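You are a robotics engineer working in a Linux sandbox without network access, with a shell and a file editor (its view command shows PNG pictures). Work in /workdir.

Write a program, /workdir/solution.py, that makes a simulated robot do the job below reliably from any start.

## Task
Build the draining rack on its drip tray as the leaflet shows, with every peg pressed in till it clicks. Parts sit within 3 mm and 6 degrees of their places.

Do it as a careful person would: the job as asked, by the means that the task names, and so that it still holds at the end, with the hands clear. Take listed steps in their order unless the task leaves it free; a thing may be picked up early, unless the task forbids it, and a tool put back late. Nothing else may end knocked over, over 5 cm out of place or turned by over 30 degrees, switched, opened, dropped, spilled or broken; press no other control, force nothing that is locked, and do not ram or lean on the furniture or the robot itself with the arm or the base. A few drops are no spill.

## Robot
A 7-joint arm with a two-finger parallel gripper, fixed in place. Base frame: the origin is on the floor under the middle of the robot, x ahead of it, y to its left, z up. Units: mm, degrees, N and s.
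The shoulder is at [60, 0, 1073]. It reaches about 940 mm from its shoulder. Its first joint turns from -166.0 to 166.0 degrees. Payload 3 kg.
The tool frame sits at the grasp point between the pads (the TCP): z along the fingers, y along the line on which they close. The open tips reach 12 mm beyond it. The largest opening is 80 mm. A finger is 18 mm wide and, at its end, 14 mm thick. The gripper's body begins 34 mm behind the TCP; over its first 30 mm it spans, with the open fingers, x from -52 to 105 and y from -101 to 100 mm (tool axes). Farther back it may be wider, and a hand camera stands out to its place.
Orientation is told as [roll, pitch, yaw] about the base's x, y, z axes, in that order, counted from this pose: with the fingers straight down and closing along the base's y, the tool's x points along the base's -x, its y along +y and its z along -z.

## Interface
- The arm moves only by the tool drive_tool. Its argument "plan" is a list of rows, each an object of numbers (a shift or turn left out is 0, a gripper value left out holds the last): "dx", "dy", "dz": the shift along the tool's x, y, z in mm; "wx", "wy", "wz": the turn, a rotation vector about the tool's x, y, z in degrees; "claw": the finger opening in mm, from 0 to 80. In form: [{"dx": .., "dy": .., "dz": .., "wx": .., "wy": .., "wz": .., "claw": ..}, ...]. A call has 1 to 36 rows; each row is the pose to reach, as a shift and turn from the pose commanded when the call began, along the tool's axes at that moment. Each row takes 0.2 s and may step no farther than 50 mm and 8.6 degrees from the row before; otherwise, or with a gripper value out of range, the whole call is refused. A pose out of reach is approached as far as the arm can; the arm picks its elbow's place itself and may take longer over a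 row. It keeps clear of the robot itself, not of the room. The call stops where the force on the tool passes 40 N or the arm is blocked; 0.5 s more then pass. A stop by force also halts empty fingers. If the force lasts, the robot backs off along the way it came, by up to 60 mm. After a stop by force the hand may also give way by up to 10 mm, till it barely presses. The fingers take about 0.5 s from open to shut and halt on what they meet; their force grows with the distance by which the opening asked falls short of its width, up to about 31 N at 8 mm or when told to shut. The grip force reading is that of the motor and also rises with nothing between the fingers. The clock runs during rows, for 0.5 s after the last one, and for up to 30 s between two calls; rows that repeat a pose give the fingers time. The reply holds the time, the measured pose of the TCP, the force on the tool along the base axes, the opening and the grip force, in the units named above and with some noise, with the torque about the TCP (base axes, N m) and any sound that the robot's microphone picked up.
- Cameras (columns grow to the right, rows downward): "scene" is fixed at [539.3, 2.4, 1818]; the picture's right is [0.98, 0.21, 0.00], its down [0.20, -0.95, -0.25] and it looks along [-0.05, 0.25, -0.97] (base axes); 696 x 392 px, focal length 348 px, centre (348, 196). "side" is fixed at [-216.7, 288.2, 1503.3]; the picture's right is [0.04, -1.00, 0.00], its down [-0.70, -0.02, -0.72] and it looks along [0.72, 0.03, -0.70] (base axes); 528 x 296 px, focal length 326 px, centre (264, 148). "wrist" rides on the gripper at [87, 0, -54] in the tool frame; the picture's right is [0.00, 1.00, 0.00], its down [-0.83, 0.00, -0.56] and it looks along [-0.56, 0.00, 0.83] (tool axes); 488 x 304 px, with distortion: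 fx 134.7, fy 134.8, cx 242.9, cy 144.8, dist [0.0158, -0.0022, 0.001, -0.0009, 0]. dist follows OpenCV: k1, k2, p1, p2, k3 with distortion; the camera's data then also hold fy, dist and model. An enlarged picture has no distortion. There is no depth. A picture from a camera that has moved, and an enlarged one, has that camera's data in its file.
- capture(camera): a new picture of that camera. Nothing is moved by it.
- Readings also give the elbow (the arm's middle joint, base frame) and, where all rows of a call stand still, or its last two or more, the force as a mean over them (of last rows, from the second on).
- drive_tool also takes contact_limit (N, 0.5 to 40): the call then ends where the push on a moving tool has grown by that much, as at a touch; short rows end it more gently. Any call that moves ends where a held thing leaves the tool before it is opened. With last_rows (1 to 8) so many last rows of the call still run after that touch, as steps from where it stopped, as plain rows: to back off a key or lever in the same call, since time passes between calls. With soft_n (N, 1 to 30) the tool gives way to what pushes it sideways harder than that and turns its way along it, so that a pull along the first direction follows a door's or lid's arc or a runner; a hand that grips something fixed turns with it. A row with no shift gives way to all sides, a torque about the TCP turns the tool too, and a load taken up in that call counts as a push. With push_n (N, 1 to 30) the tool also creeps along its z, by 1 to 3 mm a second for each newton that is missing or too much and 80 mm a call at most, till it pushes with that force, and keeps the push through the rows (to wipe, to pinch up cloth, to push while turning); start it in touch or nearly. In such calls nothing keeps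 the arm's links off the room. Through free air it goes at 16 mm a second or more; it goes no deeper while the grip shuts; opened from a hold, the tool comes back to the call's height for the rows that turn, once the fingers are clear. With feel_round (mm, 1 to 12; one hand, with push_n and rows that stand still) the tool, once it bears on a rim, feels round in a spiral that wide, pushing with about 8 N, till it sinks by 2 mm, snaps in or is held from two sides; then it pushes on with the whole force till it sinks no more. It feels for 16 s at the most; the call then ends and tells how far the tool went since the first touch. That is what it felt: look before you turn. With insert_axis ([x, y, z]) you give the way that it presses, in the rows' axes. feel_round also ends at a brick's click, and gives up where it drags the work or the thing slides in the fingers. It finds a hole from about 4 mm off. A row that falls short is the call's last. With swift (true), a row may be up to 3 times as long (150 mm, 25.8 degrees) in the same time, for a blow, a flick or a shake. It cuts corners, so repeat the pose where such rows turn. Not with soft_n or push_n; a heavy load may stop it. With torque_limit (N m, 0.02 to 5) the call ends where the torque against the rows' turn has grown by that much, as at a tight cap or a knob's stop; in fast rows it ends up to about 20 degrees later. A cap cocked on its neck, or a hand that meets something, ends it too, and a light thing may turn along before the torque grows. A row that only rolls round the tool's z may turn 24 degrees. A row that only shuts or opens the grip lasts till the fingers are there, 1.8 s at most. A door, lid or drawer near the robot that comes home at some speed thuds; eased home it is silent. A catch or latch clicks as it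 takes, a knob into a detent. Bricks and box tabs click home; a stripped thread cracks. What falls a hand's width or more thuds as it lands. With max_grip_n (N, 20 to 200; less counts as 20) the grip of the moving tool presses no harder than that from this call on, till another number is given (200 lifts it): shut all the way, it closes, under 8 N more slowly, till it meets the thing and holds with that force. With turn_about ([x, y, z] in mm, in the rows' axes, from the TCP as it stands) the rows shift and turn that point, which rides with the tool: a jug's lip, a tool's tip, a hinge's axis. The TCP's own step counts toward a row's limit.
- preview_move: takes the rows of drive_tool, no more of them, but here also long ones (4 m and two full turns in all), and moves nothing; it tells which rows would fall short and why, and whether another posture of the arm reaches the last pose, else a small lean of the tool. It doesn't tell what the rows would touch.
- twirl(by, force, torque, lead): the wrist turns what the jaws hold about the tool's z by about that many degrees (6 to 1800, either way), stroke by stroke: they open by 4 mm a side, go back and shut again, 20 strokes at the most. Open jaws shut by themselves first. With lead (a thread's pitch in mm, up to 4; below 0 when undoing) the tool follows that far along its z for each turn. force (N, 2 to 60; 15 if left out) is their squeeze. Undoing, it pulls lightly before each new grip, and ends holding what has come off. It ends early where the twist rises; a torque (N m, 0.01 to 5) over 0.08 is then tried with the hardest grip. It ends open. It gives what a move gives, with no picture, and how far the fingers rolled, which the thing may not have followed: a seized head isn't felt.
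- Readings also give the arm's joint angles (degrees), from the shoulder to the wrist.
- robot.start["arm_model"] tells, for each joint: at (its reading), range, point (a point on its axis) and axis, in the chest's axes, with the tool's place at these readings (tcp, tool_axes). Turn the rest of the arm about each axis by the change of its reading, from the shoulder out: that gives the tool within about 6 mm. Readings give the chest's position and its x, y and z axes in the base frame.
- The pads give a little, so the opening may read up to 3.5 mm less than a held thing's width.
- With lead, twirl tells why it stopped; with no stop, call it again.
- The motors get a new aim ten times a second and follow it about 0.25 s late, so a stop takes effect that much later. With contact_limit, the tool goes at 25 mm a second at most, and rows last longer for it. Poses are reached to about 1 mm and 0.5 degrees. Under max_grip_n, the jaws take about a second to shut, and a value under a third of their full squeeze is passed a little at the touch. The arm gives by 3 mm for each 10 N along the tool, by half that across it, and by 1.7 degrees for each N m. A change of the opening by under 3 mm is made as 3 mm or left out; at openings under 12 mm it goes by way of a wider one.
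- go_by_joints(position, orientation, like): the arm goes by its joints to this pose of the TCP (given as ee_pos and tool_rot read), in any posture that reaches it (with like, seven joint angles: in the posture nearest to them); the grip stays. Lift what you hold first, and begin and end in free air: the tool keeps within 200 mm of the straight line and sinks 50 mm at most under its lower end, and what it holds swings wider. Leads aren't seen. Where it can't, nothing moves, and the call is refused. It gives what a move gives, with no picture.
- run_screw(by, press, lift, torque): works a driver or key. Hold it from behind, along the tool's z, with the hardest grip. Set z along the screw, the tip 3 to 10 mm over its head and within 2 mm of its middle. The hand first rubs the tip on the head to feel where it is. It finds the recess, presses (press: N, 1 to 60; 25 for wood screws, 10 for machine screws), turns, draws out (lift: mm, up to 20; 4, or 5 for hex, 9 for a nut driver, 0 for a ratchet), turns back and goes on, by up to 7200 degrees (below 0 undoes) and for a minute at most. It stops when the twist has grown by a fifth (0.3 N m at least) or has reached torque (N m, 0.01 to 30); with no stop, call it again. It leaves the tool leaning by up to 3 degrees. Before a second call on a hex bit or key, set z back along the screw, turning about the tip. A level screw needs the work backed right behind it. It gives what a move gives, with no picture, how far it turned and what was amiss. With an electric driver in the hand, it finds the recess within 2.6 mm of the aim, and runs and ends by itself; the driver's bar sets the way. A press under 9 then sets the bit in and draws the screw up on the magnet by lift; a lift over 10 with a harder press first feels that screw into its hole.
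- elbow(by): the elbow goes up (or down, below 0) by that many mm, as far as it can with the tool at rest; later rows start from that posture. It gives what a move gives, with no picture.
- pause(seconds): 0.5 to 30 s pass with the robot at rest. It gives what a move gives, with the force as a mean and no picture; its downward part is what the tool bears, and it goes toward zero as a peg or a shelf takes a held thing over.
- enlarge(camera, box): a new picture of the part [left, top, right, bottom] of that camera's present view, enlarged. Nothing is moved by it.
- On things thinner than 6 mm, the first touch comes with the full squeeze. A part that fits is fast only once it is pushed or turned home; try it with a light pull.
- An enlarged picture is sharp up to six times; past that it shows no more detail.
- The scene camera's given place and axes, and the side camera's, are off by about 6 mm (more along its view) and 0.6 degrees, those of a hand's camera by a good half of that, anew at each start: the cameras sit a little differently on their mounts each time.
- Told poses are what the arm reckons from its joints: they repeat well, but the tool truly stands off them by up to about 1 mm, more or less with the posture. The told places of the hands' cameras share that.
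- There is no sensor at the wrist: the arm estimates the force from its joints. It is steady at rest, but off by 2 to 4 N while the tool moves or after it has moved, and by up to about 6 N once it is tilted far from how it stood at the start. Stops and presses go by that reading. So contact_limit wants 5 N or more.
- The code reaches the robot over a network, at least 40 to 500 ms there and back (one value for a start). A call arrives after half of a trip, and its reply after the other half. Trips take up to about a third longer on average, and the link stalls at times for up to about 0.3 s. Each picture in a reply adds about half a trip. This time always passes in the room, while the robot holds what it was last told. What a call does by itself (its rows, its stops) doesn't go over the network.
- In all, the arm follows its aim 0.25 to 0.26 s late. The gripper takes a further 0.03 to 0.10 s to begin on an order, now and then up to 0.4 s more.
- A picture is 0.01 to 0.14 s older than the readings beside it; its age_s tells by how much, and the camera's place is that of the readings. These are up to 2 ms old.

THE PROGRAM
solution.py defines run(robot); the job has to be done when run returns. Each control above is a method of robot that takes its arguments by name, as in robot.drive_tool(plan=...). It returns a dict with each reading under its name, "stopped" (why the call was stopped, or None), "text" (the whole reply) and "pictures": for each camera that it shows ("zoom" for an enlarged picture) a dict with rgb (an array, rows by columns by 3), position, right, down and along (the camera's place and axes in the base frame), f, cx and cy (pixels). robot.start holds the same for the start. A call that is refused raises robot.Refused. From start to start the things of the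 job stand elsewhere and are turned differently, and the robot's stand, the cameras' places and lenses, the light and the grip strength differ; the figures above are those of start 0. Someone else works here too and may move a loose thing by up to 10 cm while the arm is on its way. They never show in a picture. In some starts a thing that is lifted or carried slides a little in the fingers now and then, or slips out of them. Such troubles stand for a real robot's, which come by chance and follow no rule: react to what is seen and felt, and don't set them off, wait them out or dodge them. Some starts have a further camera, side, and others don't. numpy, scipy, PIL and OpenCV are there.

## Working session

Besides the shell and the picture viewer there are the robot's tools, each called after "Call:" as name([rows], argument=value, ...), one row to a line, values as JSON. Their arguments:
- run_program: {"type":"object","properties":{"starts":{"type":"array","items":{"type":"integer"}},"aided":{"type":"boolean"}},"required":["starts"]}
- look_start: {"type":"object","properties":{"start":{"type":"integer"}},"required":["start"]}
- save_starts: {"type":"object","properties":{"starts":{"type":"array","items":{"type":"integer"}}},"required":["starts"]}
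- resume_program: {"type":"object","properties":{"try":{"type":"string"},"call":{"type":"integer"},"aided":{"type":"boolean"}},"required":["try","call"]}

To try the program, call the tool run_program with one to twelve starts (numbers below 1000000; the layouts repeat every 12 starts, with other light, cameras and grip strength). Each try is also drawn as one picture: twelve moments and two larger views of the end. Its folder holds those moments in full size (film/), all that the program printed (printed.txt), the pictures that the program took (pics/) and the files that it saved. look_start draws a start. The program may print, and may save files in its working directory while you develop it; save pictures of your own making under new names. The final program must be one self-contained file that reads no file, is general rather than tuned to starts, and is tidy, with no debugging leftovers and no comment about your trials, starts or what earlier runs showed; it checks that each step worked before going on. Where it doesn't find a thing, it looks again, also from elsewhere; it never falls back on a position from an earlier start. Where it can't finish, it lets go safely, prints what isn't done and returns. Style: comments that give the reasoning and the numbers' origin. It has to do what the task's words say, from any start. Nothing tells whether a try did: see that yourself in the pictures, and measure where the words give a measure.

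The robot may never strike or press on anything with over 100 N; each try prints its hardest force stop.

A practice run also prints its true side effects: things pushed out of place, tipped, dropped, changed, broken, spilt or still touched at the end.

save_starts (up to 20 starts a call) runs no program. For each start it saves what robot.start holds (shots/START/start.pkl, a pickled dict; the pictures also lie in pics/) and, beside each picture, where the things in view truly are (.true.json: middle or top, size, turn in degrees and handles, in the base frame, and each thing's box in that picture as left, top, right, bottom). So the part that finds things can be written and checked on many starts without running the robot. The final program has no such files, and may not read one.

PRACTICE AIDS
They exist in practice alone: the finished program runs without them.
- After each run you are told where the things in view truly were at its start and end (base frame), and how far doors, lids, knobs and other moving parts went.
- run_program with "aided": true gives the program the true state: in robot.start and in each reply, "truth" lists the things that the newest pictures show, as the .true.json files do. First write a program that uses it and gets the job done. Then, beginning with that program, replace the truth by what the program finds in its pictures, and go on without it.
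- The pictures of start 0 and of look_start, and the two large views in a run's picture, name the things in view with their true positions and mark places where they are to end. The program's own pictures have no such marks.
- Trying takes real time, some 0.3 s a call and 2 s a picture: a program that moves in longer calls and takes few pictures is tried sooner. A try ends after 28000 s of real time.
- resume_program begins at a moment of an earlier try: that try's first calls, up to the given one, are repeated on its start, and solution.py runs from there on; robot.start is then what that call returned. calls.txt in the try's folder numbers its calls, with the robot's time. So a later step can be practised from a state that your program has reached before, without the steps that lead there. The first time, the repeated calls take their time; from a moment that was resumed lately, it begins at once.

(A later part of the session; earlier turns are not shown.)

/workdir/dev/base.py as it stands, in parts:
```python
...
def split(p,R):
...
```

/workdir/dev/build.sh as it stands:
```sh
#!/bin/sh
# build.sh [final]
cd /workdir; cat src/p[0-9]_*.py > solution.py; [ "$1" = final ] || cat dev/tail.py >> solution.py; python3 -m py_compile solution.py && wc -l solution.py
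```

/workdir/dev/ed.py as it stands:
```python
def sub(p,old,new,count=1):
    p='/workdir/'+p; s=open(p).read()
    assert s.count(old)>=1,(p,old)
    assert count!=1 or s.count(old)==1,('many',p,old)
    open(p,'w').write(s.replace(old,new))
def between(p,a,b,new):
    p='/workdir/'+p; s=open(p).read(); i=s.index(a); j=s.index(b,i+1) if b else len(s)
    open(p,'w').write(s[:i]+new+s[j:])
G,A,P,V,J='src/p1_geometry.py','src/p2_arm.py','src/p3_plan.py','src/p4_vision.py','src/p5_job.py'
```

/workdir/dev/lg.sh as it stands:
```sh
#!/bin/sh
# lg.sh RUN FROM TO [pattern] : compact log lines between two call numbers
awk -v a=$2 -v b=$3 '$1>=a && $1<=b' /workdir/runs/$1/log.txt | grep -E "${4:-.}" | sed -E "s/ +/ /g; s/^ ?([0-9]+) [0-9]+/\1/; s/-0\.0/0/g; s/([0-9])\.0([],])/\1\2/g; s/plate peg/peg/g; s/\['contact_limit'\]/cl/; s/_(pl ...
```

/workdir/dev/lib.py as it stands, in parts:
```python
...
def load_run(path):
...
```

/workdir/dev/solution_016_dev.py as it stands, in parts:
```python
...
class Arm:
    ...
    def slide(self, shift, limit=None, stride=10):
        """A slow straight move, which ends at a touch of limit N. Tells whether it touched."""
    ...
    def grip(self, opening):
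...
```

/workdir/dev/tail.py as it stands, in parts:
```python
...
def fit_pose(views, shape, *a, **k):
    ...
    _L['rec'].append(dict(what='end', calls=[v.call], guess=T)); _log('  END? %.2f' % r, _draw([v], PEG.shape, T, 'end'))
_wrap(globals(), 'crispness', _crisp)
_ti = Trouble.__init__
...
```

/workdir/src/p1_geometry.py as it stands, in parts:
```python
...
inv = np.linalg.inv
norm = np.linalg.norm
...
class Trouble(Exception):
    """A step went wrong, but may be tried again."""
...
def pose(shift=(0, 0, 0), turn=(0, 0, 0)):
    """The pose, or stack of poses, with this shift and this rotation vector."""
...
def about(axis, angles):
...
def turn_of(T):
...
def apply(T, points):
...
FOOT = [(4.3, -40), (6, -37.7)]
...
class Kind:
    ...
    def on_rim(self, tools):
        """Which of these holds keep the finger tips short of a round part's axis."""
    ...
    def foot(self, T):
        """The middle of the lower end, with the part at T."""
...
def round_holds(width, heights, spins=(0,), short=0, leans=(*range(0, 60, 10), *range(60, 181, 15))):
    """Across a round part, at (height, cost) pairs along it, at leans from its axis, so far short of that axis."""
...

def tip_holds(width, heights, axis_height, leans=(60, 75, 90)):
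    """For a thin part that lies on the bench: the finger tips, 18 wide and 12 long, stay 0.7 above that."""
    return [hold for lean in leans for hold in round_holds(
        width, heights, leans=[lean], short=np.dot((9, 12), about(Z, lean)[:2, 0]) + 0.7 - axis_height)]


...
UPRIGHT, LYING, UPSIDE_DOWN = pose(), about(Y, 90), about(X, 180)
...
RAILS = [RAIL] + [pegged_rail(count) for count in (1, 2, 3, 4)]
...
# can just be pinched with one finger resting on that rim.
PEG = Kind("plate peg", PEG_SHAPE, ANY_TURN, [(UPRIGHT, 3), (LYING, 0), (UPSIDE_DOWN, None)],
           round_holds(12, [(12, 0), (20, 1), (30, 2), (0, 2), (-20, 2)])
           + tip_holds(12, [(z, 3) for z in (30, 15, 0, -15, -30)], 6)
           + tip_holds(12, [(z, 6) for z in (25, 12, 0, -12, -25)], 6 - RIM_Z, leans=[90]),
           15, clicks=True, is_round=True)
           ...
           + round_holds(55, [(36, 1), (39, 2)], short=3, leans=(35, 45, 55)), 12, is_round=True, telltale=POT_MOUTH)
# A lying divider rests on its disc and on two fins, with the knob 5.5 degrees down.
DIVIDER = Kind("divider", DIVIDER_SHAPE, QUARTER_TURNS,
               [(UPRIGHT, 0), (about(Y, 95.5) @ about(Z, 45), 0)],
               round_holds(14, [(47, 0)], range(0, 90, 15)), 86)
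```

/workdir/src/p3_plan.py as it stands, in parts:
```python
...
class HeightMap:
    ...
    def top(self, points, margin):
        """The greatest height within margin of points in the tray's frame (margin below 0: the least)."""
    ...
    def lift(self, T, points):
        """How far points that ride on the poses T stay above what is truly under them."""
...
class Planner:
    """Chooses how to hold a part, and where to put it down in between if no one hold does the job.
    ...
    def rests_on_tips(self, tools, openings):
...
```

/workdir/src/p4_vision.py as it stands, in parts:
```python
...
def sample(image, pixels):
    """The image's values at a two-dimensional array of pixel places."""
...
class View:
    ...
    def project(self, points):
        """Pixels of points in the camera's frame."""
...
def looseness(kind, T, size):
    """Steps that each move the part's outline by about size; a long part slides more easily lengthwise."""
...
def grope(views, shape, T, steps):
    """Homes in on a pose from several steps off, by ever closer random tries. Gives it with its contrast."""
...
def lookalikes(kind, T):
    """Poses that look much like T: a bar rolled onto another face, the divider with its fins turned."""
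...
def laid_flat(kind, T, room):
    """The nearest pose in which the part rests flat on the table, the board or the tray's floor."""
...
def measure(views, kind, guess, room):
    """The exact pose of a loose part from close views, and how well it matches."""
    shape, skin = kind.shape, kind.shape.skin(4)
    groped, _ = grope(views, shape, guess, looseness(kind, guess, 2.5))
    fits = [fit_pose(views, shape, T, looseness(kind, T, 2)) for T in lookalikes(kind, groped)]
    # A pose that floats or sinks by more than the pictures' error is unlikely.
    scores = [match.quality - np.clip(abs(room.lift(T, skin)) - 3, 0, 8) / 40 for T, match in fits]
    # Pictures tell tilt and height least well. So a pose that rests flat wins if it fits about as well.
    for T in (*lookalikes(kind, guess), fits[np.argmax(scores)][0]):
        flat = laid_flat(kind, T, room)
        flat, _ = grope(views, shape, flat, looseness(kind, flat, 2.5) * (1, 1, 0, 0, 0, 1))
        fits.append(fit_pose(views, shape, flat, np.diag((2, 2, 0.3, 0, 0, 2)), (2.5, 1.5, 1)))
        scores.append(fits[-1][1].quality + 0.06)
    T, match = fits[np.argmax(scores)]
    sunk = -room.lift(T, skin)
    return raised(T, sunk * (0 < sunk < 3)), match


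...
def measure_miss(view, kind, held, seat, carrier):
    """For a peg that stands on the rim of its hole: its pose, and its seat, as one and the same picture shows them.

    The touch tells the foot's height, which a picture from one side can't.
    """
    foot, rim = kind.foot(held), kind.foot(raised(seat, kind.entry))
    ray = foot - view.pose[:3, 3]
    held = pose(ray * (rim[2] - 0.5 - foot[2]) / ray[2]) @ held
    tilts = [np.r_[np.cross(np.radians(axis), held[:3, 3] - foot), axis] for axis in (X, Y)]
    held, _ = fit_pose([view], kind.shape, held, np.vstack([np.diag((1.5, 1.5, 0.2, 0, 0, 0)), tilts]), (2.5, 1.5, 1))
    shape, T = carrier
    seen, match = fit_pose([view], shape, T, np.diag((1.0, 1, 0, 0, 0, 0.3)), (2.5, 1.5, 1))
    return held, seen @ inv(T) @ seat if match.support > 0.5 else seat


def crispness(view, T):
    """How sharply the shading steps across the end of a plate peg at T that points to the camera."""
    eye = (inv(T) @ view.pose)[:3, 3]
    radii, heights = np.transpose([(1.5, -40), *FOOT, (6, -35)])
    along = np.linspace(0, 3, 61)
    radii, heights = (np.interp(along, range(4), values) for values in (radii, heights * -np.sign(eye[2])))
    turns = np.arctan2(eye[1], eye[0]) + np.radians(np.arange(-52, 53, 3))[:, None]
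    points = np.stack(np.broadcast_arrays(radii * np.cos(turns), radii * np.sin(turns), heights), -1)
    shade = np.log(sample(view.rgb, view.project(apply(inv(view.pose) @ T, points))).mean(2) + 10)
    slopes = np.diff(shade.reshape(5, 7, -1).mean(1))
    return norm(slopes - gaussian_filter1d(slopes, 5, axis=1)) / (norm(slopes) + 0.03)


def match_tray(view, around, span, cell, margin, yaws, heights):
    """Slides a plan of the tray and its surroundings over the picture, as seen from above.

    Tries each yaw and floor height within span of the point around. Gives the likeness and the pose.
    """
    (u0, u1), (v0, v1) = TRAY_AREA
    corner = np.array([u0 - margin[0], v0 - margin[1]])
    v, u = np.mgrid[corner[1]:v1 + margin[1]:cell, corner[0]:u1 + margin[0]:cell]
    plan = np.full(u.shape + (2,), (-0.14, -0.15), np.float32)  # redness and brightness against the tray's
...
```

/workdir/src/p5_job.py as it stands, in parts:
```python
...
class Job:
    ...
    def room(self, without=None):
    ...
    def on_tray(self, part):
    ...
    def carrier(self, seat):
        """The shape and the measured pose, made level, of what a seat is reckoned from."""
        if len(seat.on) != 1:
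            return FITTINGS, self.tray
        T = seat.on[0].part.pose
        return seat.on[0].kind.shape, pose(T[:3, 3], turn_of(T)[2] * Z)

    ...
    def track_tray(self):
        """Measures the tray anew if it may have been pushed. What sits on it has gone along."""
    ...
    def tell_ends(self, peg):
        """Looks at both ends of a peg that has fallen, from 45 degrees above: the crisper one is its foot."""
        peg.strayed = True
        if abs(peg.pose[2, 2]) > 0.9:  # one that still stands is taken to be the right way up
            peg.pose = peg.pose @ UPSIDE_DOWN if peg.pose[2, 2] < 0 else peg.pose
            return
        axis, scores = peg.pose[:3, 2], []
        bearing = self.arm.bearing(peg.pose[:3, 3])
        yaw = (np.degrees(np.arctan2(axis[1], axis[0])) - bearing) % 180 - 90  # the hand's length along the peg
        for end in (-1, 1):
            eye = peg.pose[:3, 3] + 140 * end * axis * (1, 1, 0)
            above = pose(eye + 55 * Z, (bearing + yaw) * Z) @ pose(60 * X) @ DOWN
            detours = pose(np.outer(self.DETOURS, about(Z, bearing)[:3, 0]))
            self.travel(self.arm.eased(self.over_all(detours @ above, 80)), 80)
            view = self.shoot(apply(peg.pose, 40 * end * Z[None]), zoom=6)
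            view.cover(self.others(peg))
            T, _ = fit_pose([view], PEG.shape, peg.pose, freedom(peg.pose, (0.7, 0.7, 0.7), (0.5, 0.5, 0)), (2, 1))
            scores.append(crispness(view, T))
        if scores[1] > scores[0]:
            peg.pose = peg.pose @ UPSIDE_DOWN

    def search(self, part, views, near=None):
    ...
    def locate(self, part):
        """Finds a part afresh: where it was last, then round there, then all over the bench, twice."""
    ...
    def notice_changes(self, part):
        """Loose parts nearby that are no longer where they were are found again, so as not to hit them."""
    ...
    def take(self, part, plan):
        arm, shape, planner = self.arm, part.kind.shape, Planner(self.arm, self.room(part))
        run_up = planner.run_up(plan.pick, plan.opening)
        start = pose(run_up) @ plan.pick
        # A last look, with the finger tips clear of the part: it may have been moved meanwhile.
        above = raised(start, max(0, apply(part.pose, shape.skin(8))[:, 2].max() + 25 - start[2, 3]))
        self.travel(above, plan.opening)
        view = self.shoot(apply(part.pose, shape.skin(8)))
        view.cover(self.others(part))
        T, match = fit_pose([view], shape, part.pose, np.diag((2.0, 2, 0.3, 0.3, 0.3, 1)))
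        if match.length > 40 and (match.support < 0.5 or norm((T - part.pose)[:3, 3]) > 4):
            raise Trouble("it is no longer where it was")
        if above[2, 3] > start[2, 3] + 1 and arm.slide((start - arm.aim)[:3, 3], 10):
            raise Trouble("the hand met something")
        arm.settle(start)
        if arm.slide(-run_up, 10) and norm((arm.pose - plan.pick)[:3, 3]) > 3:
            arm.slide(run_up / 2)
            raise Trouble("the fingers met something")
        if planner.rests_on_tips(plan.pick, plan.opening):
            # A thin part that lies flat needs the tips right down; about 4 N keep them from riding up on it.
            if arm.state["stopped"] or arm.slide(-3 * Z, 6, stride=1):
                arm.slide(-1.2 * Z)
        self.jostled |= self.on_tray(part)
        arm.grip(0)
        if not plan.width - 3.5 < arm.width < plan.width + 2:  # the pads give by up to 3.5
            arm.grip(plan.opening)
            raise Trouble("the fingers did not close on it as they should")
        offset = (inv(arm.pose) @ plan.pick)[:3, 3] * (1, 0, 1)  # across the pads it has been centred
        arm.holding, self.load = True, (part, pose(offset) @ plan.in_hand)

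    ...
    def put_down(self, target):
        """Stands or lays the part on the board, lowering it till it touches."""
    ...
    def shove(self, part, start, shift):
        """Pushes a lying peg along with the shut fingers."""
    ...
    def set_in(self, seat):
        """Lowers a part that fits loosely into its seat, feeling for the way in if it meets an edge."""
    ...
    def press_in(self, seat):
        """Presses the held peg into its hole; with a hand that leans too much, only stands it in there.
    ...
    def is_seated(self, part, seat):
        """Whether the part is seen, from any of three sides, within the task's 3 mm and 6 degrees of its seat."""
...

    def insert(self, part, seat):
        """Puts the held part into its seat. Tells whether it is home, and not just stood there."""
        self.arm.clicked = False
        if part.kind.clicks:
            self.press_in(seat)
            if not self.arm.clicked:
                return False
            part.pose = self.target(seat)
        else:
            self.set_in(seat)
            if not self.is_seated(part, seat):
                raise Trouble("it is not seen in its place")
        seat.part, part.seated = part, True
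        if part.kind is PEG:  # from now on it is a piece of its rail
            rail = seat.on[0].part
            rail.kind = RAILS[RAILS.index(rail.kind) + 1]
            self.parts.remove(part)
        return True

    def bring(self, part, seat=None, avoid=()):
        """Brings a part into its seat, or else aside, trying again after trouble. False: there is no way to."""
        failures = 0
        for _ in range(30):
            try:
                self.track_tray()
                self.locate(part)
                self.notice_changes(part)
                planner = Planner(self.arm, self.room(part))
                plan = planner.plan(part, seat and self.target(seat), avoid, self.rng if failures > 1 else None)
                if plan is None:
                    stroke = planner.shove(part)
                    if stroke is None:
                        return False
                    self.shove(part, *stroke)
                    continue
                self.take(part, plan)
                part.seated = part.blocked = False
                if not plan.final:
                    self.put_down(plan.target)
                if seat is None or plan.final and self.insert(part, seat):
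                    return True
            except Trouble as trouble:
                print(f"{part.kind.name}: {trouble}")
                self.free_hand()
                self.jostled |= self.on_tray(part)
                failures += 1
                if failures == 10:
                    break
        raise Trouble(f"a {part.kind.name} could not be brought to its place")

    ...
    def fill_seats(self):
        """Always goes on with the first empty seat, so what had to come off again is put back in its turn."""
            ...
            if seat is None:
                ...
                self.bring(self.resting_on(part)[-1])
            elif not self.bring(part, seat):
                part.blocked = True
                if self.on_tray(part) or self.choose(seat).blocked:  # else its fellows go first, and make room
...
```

View /workdir/dev/a.png

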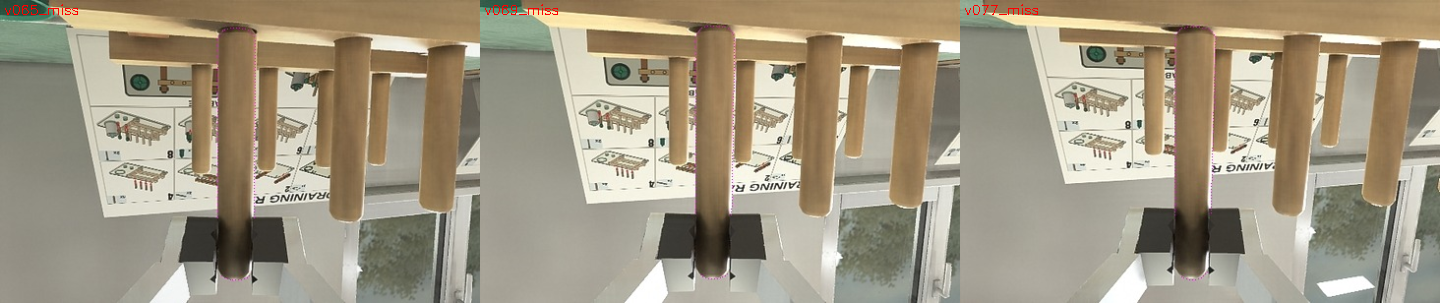

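```bash
cd /workdir/dev; cat > ends.py <<'E'
from lib import *
import re
def collect(pat):
    out=[]
    for d in sorted(sum([glob.glob('/workdir/runs/'+p) for p in pat],[])):
        L=open(d+'/log.txt').read().split('\n'); run=d.split('/')[-1]; V=None
        idx=[i for i,l in enumerate(L) if 'END?' in l]
        for a,b in zip(idx[::2],idx[1::2]):
            if V is None: V,D=load_run(run); ends={r['calls'][0]:r['guess'] for r in D['rec'] if r['what']=='end'}
            sa,sb=[float(L[i].split()[3]) for i in (a,b)]; ca,cb=[int(L[i].split()[0]) for i in (a,b)]
            right=None
            for l in L[b+1:]:
                if 'END?' in l or 'DROP' in l: break
                m=re.search(r'hold d.*?ERR\[.*?\] tilt (\d+)/(\d+).*',l)
                if m and int(m[1])<10 and int(l.split(' n ')[1].split()[0])<330 and float(l.split(' w ')[1].split()[0])<13 and 'FINAL' in plan and 'plate' in plan and '>0' not in plan: right=int(m[2])<90; break
                if 'PLAN' in l: plan=l
            if right is None: continue
            foot_first=(sa>=sb)==right
            pair=[(V[ca],ends[ca]),(V[cb],ends[cb])]
            out.append((run,ca,pair if foot_first else pair[::-1],(sa,sb) if foot_first else (sb,sa)))
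    return out
def crop(v,T,n=130):
    eye=(inv(T)@v.pose)[:3,3]; e=apply(inv(v.pose)@T,np.array([[0,0,38*np.sign(eye[2])]])); p=v.project(e)[0]; r=9*v.f/e[0,2]
    g=np.stack(np.meshgrid(np.linspace(-r,r,n),np.linspace(-r,r,n)),-1)+p
    return np.clip(sample(v.rgb,g),0,255).astype(np.uint8),2*r
if __name__=='__main__':
    C=collect(sys.argv[1:]); cols=[]
    for run,c,pair,s in C:
        ims=[crop(*x) for x in pair]; print(run,c,s,'px',[int(i[1]) for i in ims]); cols.append(np.vstack([i[0] for i in ims]))
    while len(cols)%10: cols.append(cols[0]*0)
    cv2.imwrite('a.png',np.vstack([np.hstack(cols[i:i+10]) for i in range(0,len(cols),10)])[...,::-1])
E
python3 ends.py '018_*' '023_*'
```

```text
018_start3604 291 (0.89, 0.75) px [136, 105]
023_start3600 394 (0.78, 0.66) px [98, 86]
023_start3600 814 (0.72, 0.7) px [145, 69]
023_start3604 615 (0.8, 0.65) px [79, 88]
023_start3607 223 (0.8, 0.64) px [99, 172]
023_start3607 762 (0.76, 0.74) px [97, 157]
023_start3611 217 (0.75, 0.69) px [109, 137]
```

View /workdir/dev/a.png

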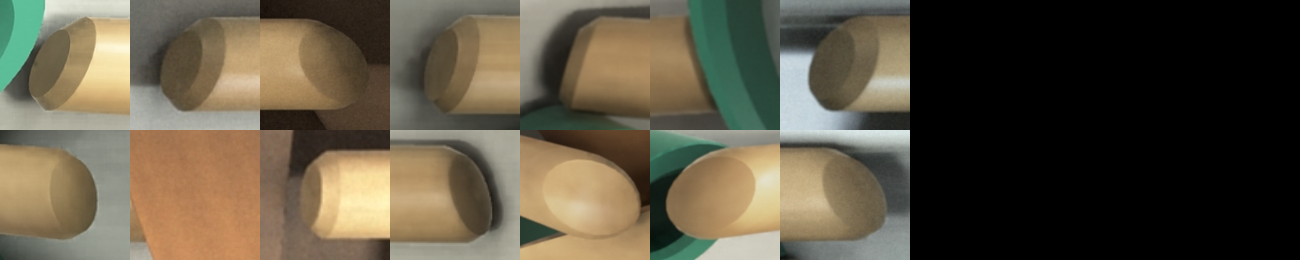

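```bash
cd /workdir/dev; cat > ends2.py <<'E'
from lib import *
from ends import crop
import re
def allends(pat):
    for d in sorted(sum([glob.glob('/workdir/runs/'+p) for p in pat],[])):
        V,D=load_run(d.split('/')[-1])
        for r in D['rec']:
            if r['what']=='end': yield d[-13:],r['calls'][0],V[r['calls'][0]],r['guess'],r
def prof(view,T):
    eye = (inv(T) @ view.pose)[:3, 3]
    radii, heights = np.transpose([(1.5, -40), *FOOT, (6, -35)])
    along = np.linspace(0, 3, 61)
    radii, heights = (np.interp(along, range(4), values) for values in (radii, heights * -np.sign(eye[2])))
    turns = np.arctan2(eye[1], eye[0]) + np.radians(np.arange(-52, 53, 3))[:, None]
    points = np.stack(np.broadcast_arrays(radii * np.cos(turns), radii * np.sin(turns), heights), -1)
    return np.log(sample(view.rgb, view.project(apply(inv(view.pose) @ T, points))).mean(2) + 10)
if __name__=='__main__':
    cols=[]
    for run,c,v,T,r in allends(sys.argv[1:]):
        p=prof(v,T); im=np.full((100,100,3),255,np.uint8)
        for k,row in enumerate(p.reshape(5,7,-1).mean(1)):
            cv2.polylines(im,[np.c_[np.arange(61)*1.64,90-(row-row[:8].mean())*110-k*4].astype(np.int32)],False,(50*k,0,200-50*k),1)
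        im[:,33]//=2; im[:,66]//=2
        cols.append(np.vstack([crop(v,T,100)[0],im]))
    while len(cols)%14: cols.append(cols[0]*0)
    cv2.imwrite('a.png',np.vstack([np.hstack(cols[i:i+14]) for i in range(0,len(cols),14)])[...,::-1])
E
python3 ends2.py '018_*' '023_*'
```

```text
(no output)
```

View /workdir/dev/a.png

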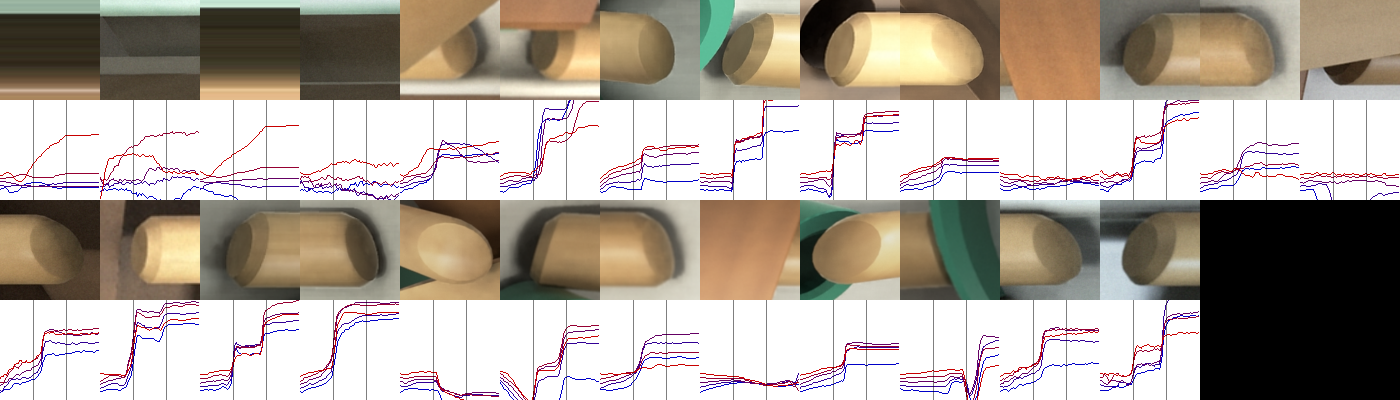

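```bash
cd /workdir/dev; python3 - <<'E'
from ed import *
between(V,'def crispness','    eye = (inv(T) @ view.pose)','''def footness(view, T):
    """Whether the end of a plate peg at T that points to the camera is its foot (above 0) or its top.

    From the end face to the side, the shading steps twice on the chamfered foot and once on the rounded
    top. A hidden end shows no step, and gives about 0.
    """
''')
between(V,'    slopes = np.diff(shade','def match_tray','''    shade = shade.reshape(5, 7, -1).mean(1)
    steps = np.tanh(abs(shade[:, 4:] - shade[:, :-4]) / 0.08)  # samples 20 and 40 lie on the chamfer's edges
    return np.median(steps[:, 34:43].max(1) - 0.6 * steps[:, 14:29].max(1))


''')
sub(J,'scores.append(crispness(view, T))','scores.append(footness(view, T))')
sub(J,'from 45 degrees above: the crisper one is its foot."""','from 45 degrees above, to see which is its foot."""')
sub('dev/tail.py',"'crispness'","'footness'")
# same float/sink penalty for flat poses
between(V,'    # A pose that floats or sinks','    T, match = fits[np.argmax(scores)]\n    sunk','''
    def score(T, match):  # a pose that floats or sinks by more than the pictures' error is unlikely
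        return match.quality - np.clip(abs(room.lift(T, skin)) - 3, 0, 8) / 40

    scores = [score(*item) for item in fits]
    # Pictures tell tilt and height least well. So a pose that rests flat wins if it fits about as well.
    for T in (*lookalikes(kind, guess), fits[np.argmax(scores)][0]):
        flat = laid_flat(kind, T, room)
        flat, _ = grope(views, shape, flat, looseness(kind, flat, 2.5) * (1, 1, 0, 0, 0, 1))
        fits.append(fit_pose(views, shape, flat, np.diag((2, 2, 0.3, 0, 0, 2)), (2.5, 1.5, 1)))
        scores.append(score(*fits[-1]) + 0.06)
''')
sub(V,'seat if match.support > 0.5 else seat','seat if match.quality > 0.6 else seat')
sub(J,'''        T = seat.on[0].part.pose
        return seat.on[0].kind.shape, pose(T[:3, 3], turn_of(T)[2] * Z)''','''        part = seat.on[0].part
        return part.kind.shape, pose(part.pose[:3, 3], turn_of(part.pose)[2] * Z)''')
# holds
sub(G,'''def tip_holds(width, heights, axis_height, leans=(60, 75, 90)):''','''def tip_holds(width, heights, axis_height, leans=(60, 75, 90, 105, 120)):''')
sub(G,'np.dot((9, 12), about(Z, lean)[:2, 0])','np.dot((9, 12), abs(about(Z, lean)[:2, 0]))')
sub(G,'[(UPRIGHT, 3), (LYING, 0), (UPSIDE_DOWN, None)]','[(UPRIGHT, 3), (LYING, 0), (UPSIDE_DOWN, 4)]')
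sub(G,'''with the knob 5.5 degrees down.
''','''with the knob 5.5 degrees down. It is taken by its knob,
# or by its disc where the knob is hemmed in.
''')
sub(G,'''round_holds(14, [(47, 0)], range(0, 90, 15)), 86)''','''round_holds(14, [(47, 0)], range(0, 90, 15))
               + round_holds(48, [(-51.5, 4)], (30, 45, 60), leans=range(60, 121, 15)), 86)''')
between(J,'        if planner.rests_on_tips','        if not plan.width - 3.5','''        if planner.rests_on_tips(plan.pick, plan.opening) and not arm.state["stopped"]:
            arm.slide(-3 * Z, 6, stride=1)  # a thin part that lies flat needs the tips right down on the bench
        if part.kind.on_rim(inv(plan.in_hand)):
            arm.slide(-1.2 * Z)  # about 4 N keep the tips from riding up on the peg
        self.jostled |= self.on_tray(part)
        arm.grip(0)
        if arm.state["stopped"]:  # tips that drag on the bench can jam
            arm.slide(1.2 * Z)
            arm.grip(0)
''')
between(J,'    def insert(self','    def bring(self','''    def insert(self, part, seat):
        """Puts the held part into its seat. Tells whether it is home, and not just stood there."""
        if part.kind.clicks:
            self.press_in(seat)
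            return self.arm.clicked
        self.set_in(seat)
        if not self.is_seated(part, seat):
            raise Trouble("it is not seen in its place")
        return True

    def book(self, part, seat):
        """Notes that the part is home."""
        seat.part, part.seated, self.arm.clicked = part, True, False
        if part.kind.clicks:
            part.pose = self.target(seat)
        if part.kind is PEG:  # from now on it is a piece of its rail
            rail = seat.on[0].part
            rail.kind = RAILS[RAILS.index(rail.kind) + 1]
            self.parts.remove(part)

''')
between(J,'        failures = 0\n        for _ in range(30)','            except Trouble as trouble:\n                print(f"{part','''        failures = 0
        for _ in range(30):
            try:
                self.track_tray()
                self.locate(part)
                target = seat and self.target(seat)
                if seat and self.arm.clicked and norm((part.pose - target)[:3, 3]) < 4:
                    return True  # it went home in the very move that went wrong
                self.arm.clicked = False
                self.notice_changes(part)
                planner = Planner(self.arm, self.room(part))
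                plan = planner.plan(part, target, avoid, self.rng if failures > 1 else None)
                if plan is None:
                    stroke = planner.shove(part)
                    if stroke is None:
                        return False
                    self.shove(part, *stroke)
                    continue
                self.take(part, plan)
                part.seated = part.blocked = False
                if not plan.final:
                    self.put_down(plan.target)
                if seat is None or plan.final and self.insert(part, seat):
                    return True
''')
sub(J,'''            elif not self.bring(part, seat):
                part.blocked = True''','''            elif self.bring(part, seat):
                self.book(part, seat)
            else:
                part.blocked = True''')
E
./build.sh; python3 - <<'E'
from ends2 import *
print([round(float(footness(v,T)),2) for run,c,v,T,r in allends(['018_*','023_*'])])
E
```

```text
2020 solution.py
[-0.0, 0.14, 0.01, 0.07, -0.31, 0.36, -0.37, 0.4, 0.36, -0.38, 0.09, 0.4, -0.3, -0.0, -0.41, 0.21, 0.39, -0.44, -0.32, 0.39, -0.45, 0.02, -0.48, 0.7, -0.41, 0.42]
```

```bash
cd /workdir && ls && wc -l src/* dev/tail.py solution.py && cat dev/build.sh && cat dev/tail.py
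```

```text
__pycache__
bak
dev
pics
runs
shots
solution.py
src
start0
   336 src/p1_geometry.py
   147 src/p2_arm.py
   268 src/p3_plan.py
   487 src/p4_vision.py
   660 src/p5_job.py
   122 dev/tail.py
  2020 solution.py
  4040 total
#!/bin/sh
# build.sh [final]
cd /workdir; cat src/p[0-9]_*.py > solution.py; [ "$1" = final ] || cat dev/tail.py >> solution.py; python3 -m py_compile solution.py && wc -l solution.py


# ======== development tail: logs what the program does (not part of the final program) ========
import pickle as _pk, time as _tm, traceback as _tb, functools as _ft
np.set_printoptions(precision=1, suppress=True, linewidth=200)
_DROP = {'bearer': .1, 'rail': .1, 'plate peg': .4, 'tall peg': .5, 'pot': .5, 'divider': .5}
_L = {'f': None, 'job': None, 'n': 0, 'truth': None, 'views': [], 'calls': 0}
def _log(*a): print('%3d %5.0f' % (_L['calls'], _L['job'].arm.state['clock']), *a, file=_L['f'], flush=True)
def _loc(T):
    tr = _L['job'].tray
    T = T if tr is None else inv(tr) @ T
    return '%s up%s' % (T[:3, 3], T[2, :3].round(2).tolist())
_NAMES = {'bearer': 'short bearer', 'rail': 'peg rail', 'plate peg': 'plate peg', 'tall peg': 'tall glass peg', 'pot': 'cutlery pot', 'divider': 'cutlery divider'}
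def _err(kind, T):
    c = [t for t in _L['truth'] or [] if t['name'] == _NAMES[kind.name]]
    if not c: return ''
    t = min(c, key=lambda t: norm(T[:3, 3] - t['centre']))
    return 'ERR%s tilt %.0f/%.0f' % (T[:3, 3] - t['centre'], angle(T[:3, 2], Z), t['tilt'])
def _draw(views, shape, T, tag):
    ims = []
    for v in views:
        im = v.rgb.astype(np.uint8).copy(); Tc = inv(v.pose) @ T
        for q in v.project(apply(Tc, outline(v, shape, Tc)[0])): im[int(q[1] + .5), int(q[0] + .5)] = (255, 0, 255)
        ims.append(im)
    _L['n'] += 1; name = 'v%03d_%s' % (_L['n'], tag.replace(' ', ''))
    cv2.imwrite(name + '.jpg', np.hstack(ims)[..., ::-1], [1, 92]); return name
class _Robot:
    def __init__(s, r): s._r = r; s.start = r.start; s.Refused = r.Refused
    def __getattr__(s, k):
        f = getattr(s._r, k)
        def g(**kw):
            j = _L['job']; drop = False
            if _DROP and k == 'drive_tool' and j:
                if not (j.arm.holding and j.load): _L['when'] = None
                else:
                    part = j.load[0]; rg = _L.setdefault('rng', np.random.default_rng(int(s.start['pictures']['scene']['rgb'].sum())))
                    if _L.get('when') is None:
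                        _L['when'] = int(rg.integers(2, 16)) if rg.random() < _DROP[part.kind.name] and not getattr(part, 'dropped', 0) else 10 ** 6
                    if _L['when'] < len(kw['plan']):
                        drop = part.dropped = True; n = _L['when']; _L['when'] = 10 ** 6
                        kw = dict(plan=kw['plan'][:n] + [dict(x, claw=min(80, j.arm.width + 14)) for x in (kw['plan'][n:] + kw['plan'][-1:] * 2)[:3]])
                    _L['when'] -= len(kw['plan'])
            r = f(**kw); _L['calls'] += 1
            if drop:
                f(plan=[dict(dz=0)] * 2); r = dict(f(plan=[dict(claw=0)] * 3), stopped='dropped'); _L['calls'] += 2; _log('DROP', part.kind.name, r['width'])
            if r.get('truth') is not None: _L['truth'] = r['truth']
            _L.setdefault('joints', []).append(r.get('joint angles'))
            if k == 'enlarge': _L['views'].append((_L['calls'], r['pictures']['zoom'], _L['job'].arm.pose, _L['job'].arm.width))
            if k == 'drive_tool':
                x = [l[:110] for l in r['text'].split('\n') if l.split(':')[0] not in ('clock','ee_pos','tool_rot','wrist_force','moment','width','grasp_force','joint angles','elbow','chest position','chest axes',"joints allow a turn about the tool's z of",'truth','mean force','stops so far')]
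                x = ['TOUCH' if 'changed by as much' in l else l for l in x]
                if x or abs(r['wrist_force'][2]) > 6: _log('      ', [o for o in kw if o != 'plan'], 'z', r['ee_pos'][2], 'F', r['wrist_force'], 'w', r['width'], x)
            return r
        return g
def _wrap(owner, name, after):
    f = owner[name] if isinstance(owner, dict) else getattr(owner, name)
    @_ft.wraps(f)
    def g(*a, **k):
        r = f(*a, **k); after(r, *a); return r
    if isinstance(owner, dict): owner[name] = g
    else: setattr(owner, name, g)
def _there(r, views, shape, T, m):
    kind = [k for k in (BEARER, *RAILS, PEG, TALL_PEG, POT, DIVIDER) if k.shape is shape or k is DIVIDER][0]
    _log('  see', kind.name, r, _loc(T), 's%.2f d%.2f n%d c%.2f' % (m.support, m.detail, m.length, contrast(views, shape, T, T[None], 1.5)[0]), _err(kind, T), _draw(views, shape, T, kind.name))
_wrap(globals(), 'is_there', _there)
_wrap(globals(), 'match_tray', lambda r, *a: _log('match %.2f' % r[0], r[1][:3, 3], turn_of(r[1])))
_wrap(globals(), 'calibrate', lambda r, v, *a: _log('calib', r[0][:3, 3], '%.2f s%.2f' % (turn_of(r[0])[2], r[1].support), v[0].camera.mount[:3, 3], turn_of(v[0].camera.mount), v[0].camera.white))
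_wrap(globals(), 'candidates', lambda r, v, kind, *a: _log('cands', kind.name, [('%.2f' % s, (inv(_L['job'].tray) @ T)[:3, 3].round().astype(int).tolist()) for T, s in sorted(r, key=lambda x: -x[1])[:4]]))
_wrap(Planner, 'plan', lambda r, s, part, *a: _log('PLAN none') if r is None else _log('PLAN', part.kind.name, 'lean %.0f>%.0f' % (angle(r.pick[:3, 2], -Z), angle((r.target @ inv(r.in_hand))[:3, 2], -Z)), 'grip', inv(r.in_hand)[:3, 3], 'open', r.opening, 'FINAL' if r.final else 'VIA', _loc(r.target)))
_wrap(Planner, 'shove', lambda r, *a: r and _log('SHOVE', _loc(r[0]), r[1] @ _L['job'].tray[:3, :3]))
_wrap(Job, 'obstacles', lambda r, *a: _log('OBSTACLES', [(p.kind.name, _loc(p.pose)[:22]) for p in r]))
_tt = Job.track_tray
def _track(s):
    j, before = s.jostled, s.tray; _tt(s)
    if j: _log('  TRAY', (inv(before) @ s.tray)[:3, 3], _last['s'][-1:], _draw(_last['views'], FITTINGS, s.tray, 'tray'))
Job.track_tray = _track
_last = {}
_L['rec'] = []
_wrap(Job, 'shoot', lambda r, *a: setattr(r, 'call', _L['calls']))
def _rec(what):
    def f(r, views, kind, *a):
        _L['rec'].append(dict(what=what, calls=[v.call for v in views], kind=kind.name, guess=a[0] if what == 'measure' else None,
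            parts=[(p.kind.name, p.pose) for p in _L['job'].parts], truth=[t for t in _L['truth'] or [] if t['name'] == _NAMES[kind.name]]))
    return f
_wrap(globals(), 'measure', _rec('measure')); _wrap(globals(), 'candidates', _rec('candidates'))
_fp = fit_pose
def fit_pose(views, shape, *a, **k):
    r = _fp(views, shape, *a, **k); _last['views'] = views; _last.setdefault('s', []).append('%.2f' % r[1].support); return r
_wrap(globals(), 'measure_hold', lambda r, *a: _last.update(m=r[1]))
_ch = Job.check_hold
def _check_hold(s):
    before = s.load[1]; _last['s'] = []; v = _ch(s); m = _last['m']; part, now = s.load; T = s.arm.pose @ now
    _L['rec'].append(dict(what='hold', calls=[v.call], kind=part.kind.name, guess=s.arm.pose @ before, truth=[t for t in _L['truth'] or [] if t['name'] == _NAMES[part.kind.name]]))
    _log('  hold', 'd', (now - before)[:3, 3], turn_of(now @ inv(before)), 's%.2f d%.2f fits%d' % (m.support, m.detail, len(_last['s']) - 9), 'n', m.length, 'w', s.arm.width, _err(part.kind, T), 'EXP' + _err(part.kind, s.arm.pose @ before)[3:], _draw(_last['views'], part.kind.shape, T, 'hold')); return v
Job.check_hold = _check_hold
_wrap(globals(), 'measure_miss', lambda r, v, kind, held, seat, c: _log('  MISS foot-hole', (r[0] @ (0, 0, kind.shape.lowest(UPRIGHT), 1) - r[1] @ (0, 0, kind.shape.lowest(UPRIGHT), 1))[:3], 'tilt %.1f' % angle(r[0][:3, 2], Z), 'seat d', (r[1] - seat)[:3, 3], _err(kind, r[0]), _draw([v], kind.shape, r[0], 'miss')))
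def _crisp(r, v, T):
    _L['rec'].append(dict(what='end', calls=[v.call], guess=T)); _log('  END? %.2f' % r, _draw([v], PEG.shape, T, 'end'))
_wrap(globals(), 'footness', _crisp)
_ti = Trouble.__init__
def _trouble(s, *a):
    _ti(s, *a); _log('TROUBLE', a, _loc(_L['job'].arm.pose), _L['job'].arm.state['joint angles'], _last.get('s', [])[-1:])
Trouble.__init__ = _trouble
_ji = Job.__init__
def _job_init(s, r): _ji(s, r); _L['job'] = s
Job.__init__ = _job_init
_KINDS = [BEARER, *RAILS, PEG, TALL_PEG, POT, DIVIDER]
def _state(j):
    return dict(tray=j.tray.tolist(), parts=[(_KINDS.index(p.kind), p.pose.tolist(), p.seated, p.strayed) for p in j.parts],
                seats=[None if s.part is None else j.parts.index(s.part) if s.part in j.parts else -1 for s in j.seats]) if j.tray is not None else None
_br = Job.bring
def _bring(s, part, *a, **k):
    _L.setdefault('states', {})[_L['calls']] = _state(s); _log('BRING', part.kind.name, 'aside' if not a or a[0] is None else 'seat %d' % s.seats.index(a[0])); return _br(s, part, *a, **k)
Job.bring = _bring
_run = run
def run(robot):
    _L['f'] = open('log.txt', 'w'); t = _tm.time()
    try: _run(_Robot(robot))
    except Exception: print(_tb.format_exc()[-400:]); print(_tb.format_exc(), file=_L['f'], flush=True)
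    finally:
        j = _L['job']; _log('END real %.0f s, cpu %.0f s' % (_tm.time() - t, _tm.process_time()))
        _pk.dump(dict(joints=_L['joints'], rec=_L['rec'], views=_L['views'], tray=j.tray, mount=j.camera.mount, white=j.camera.white, parts=[(p.kind.name, p.pose) for p in j.parts], states=_L.get('states')), open('dump.pkl', 'wb'))
```

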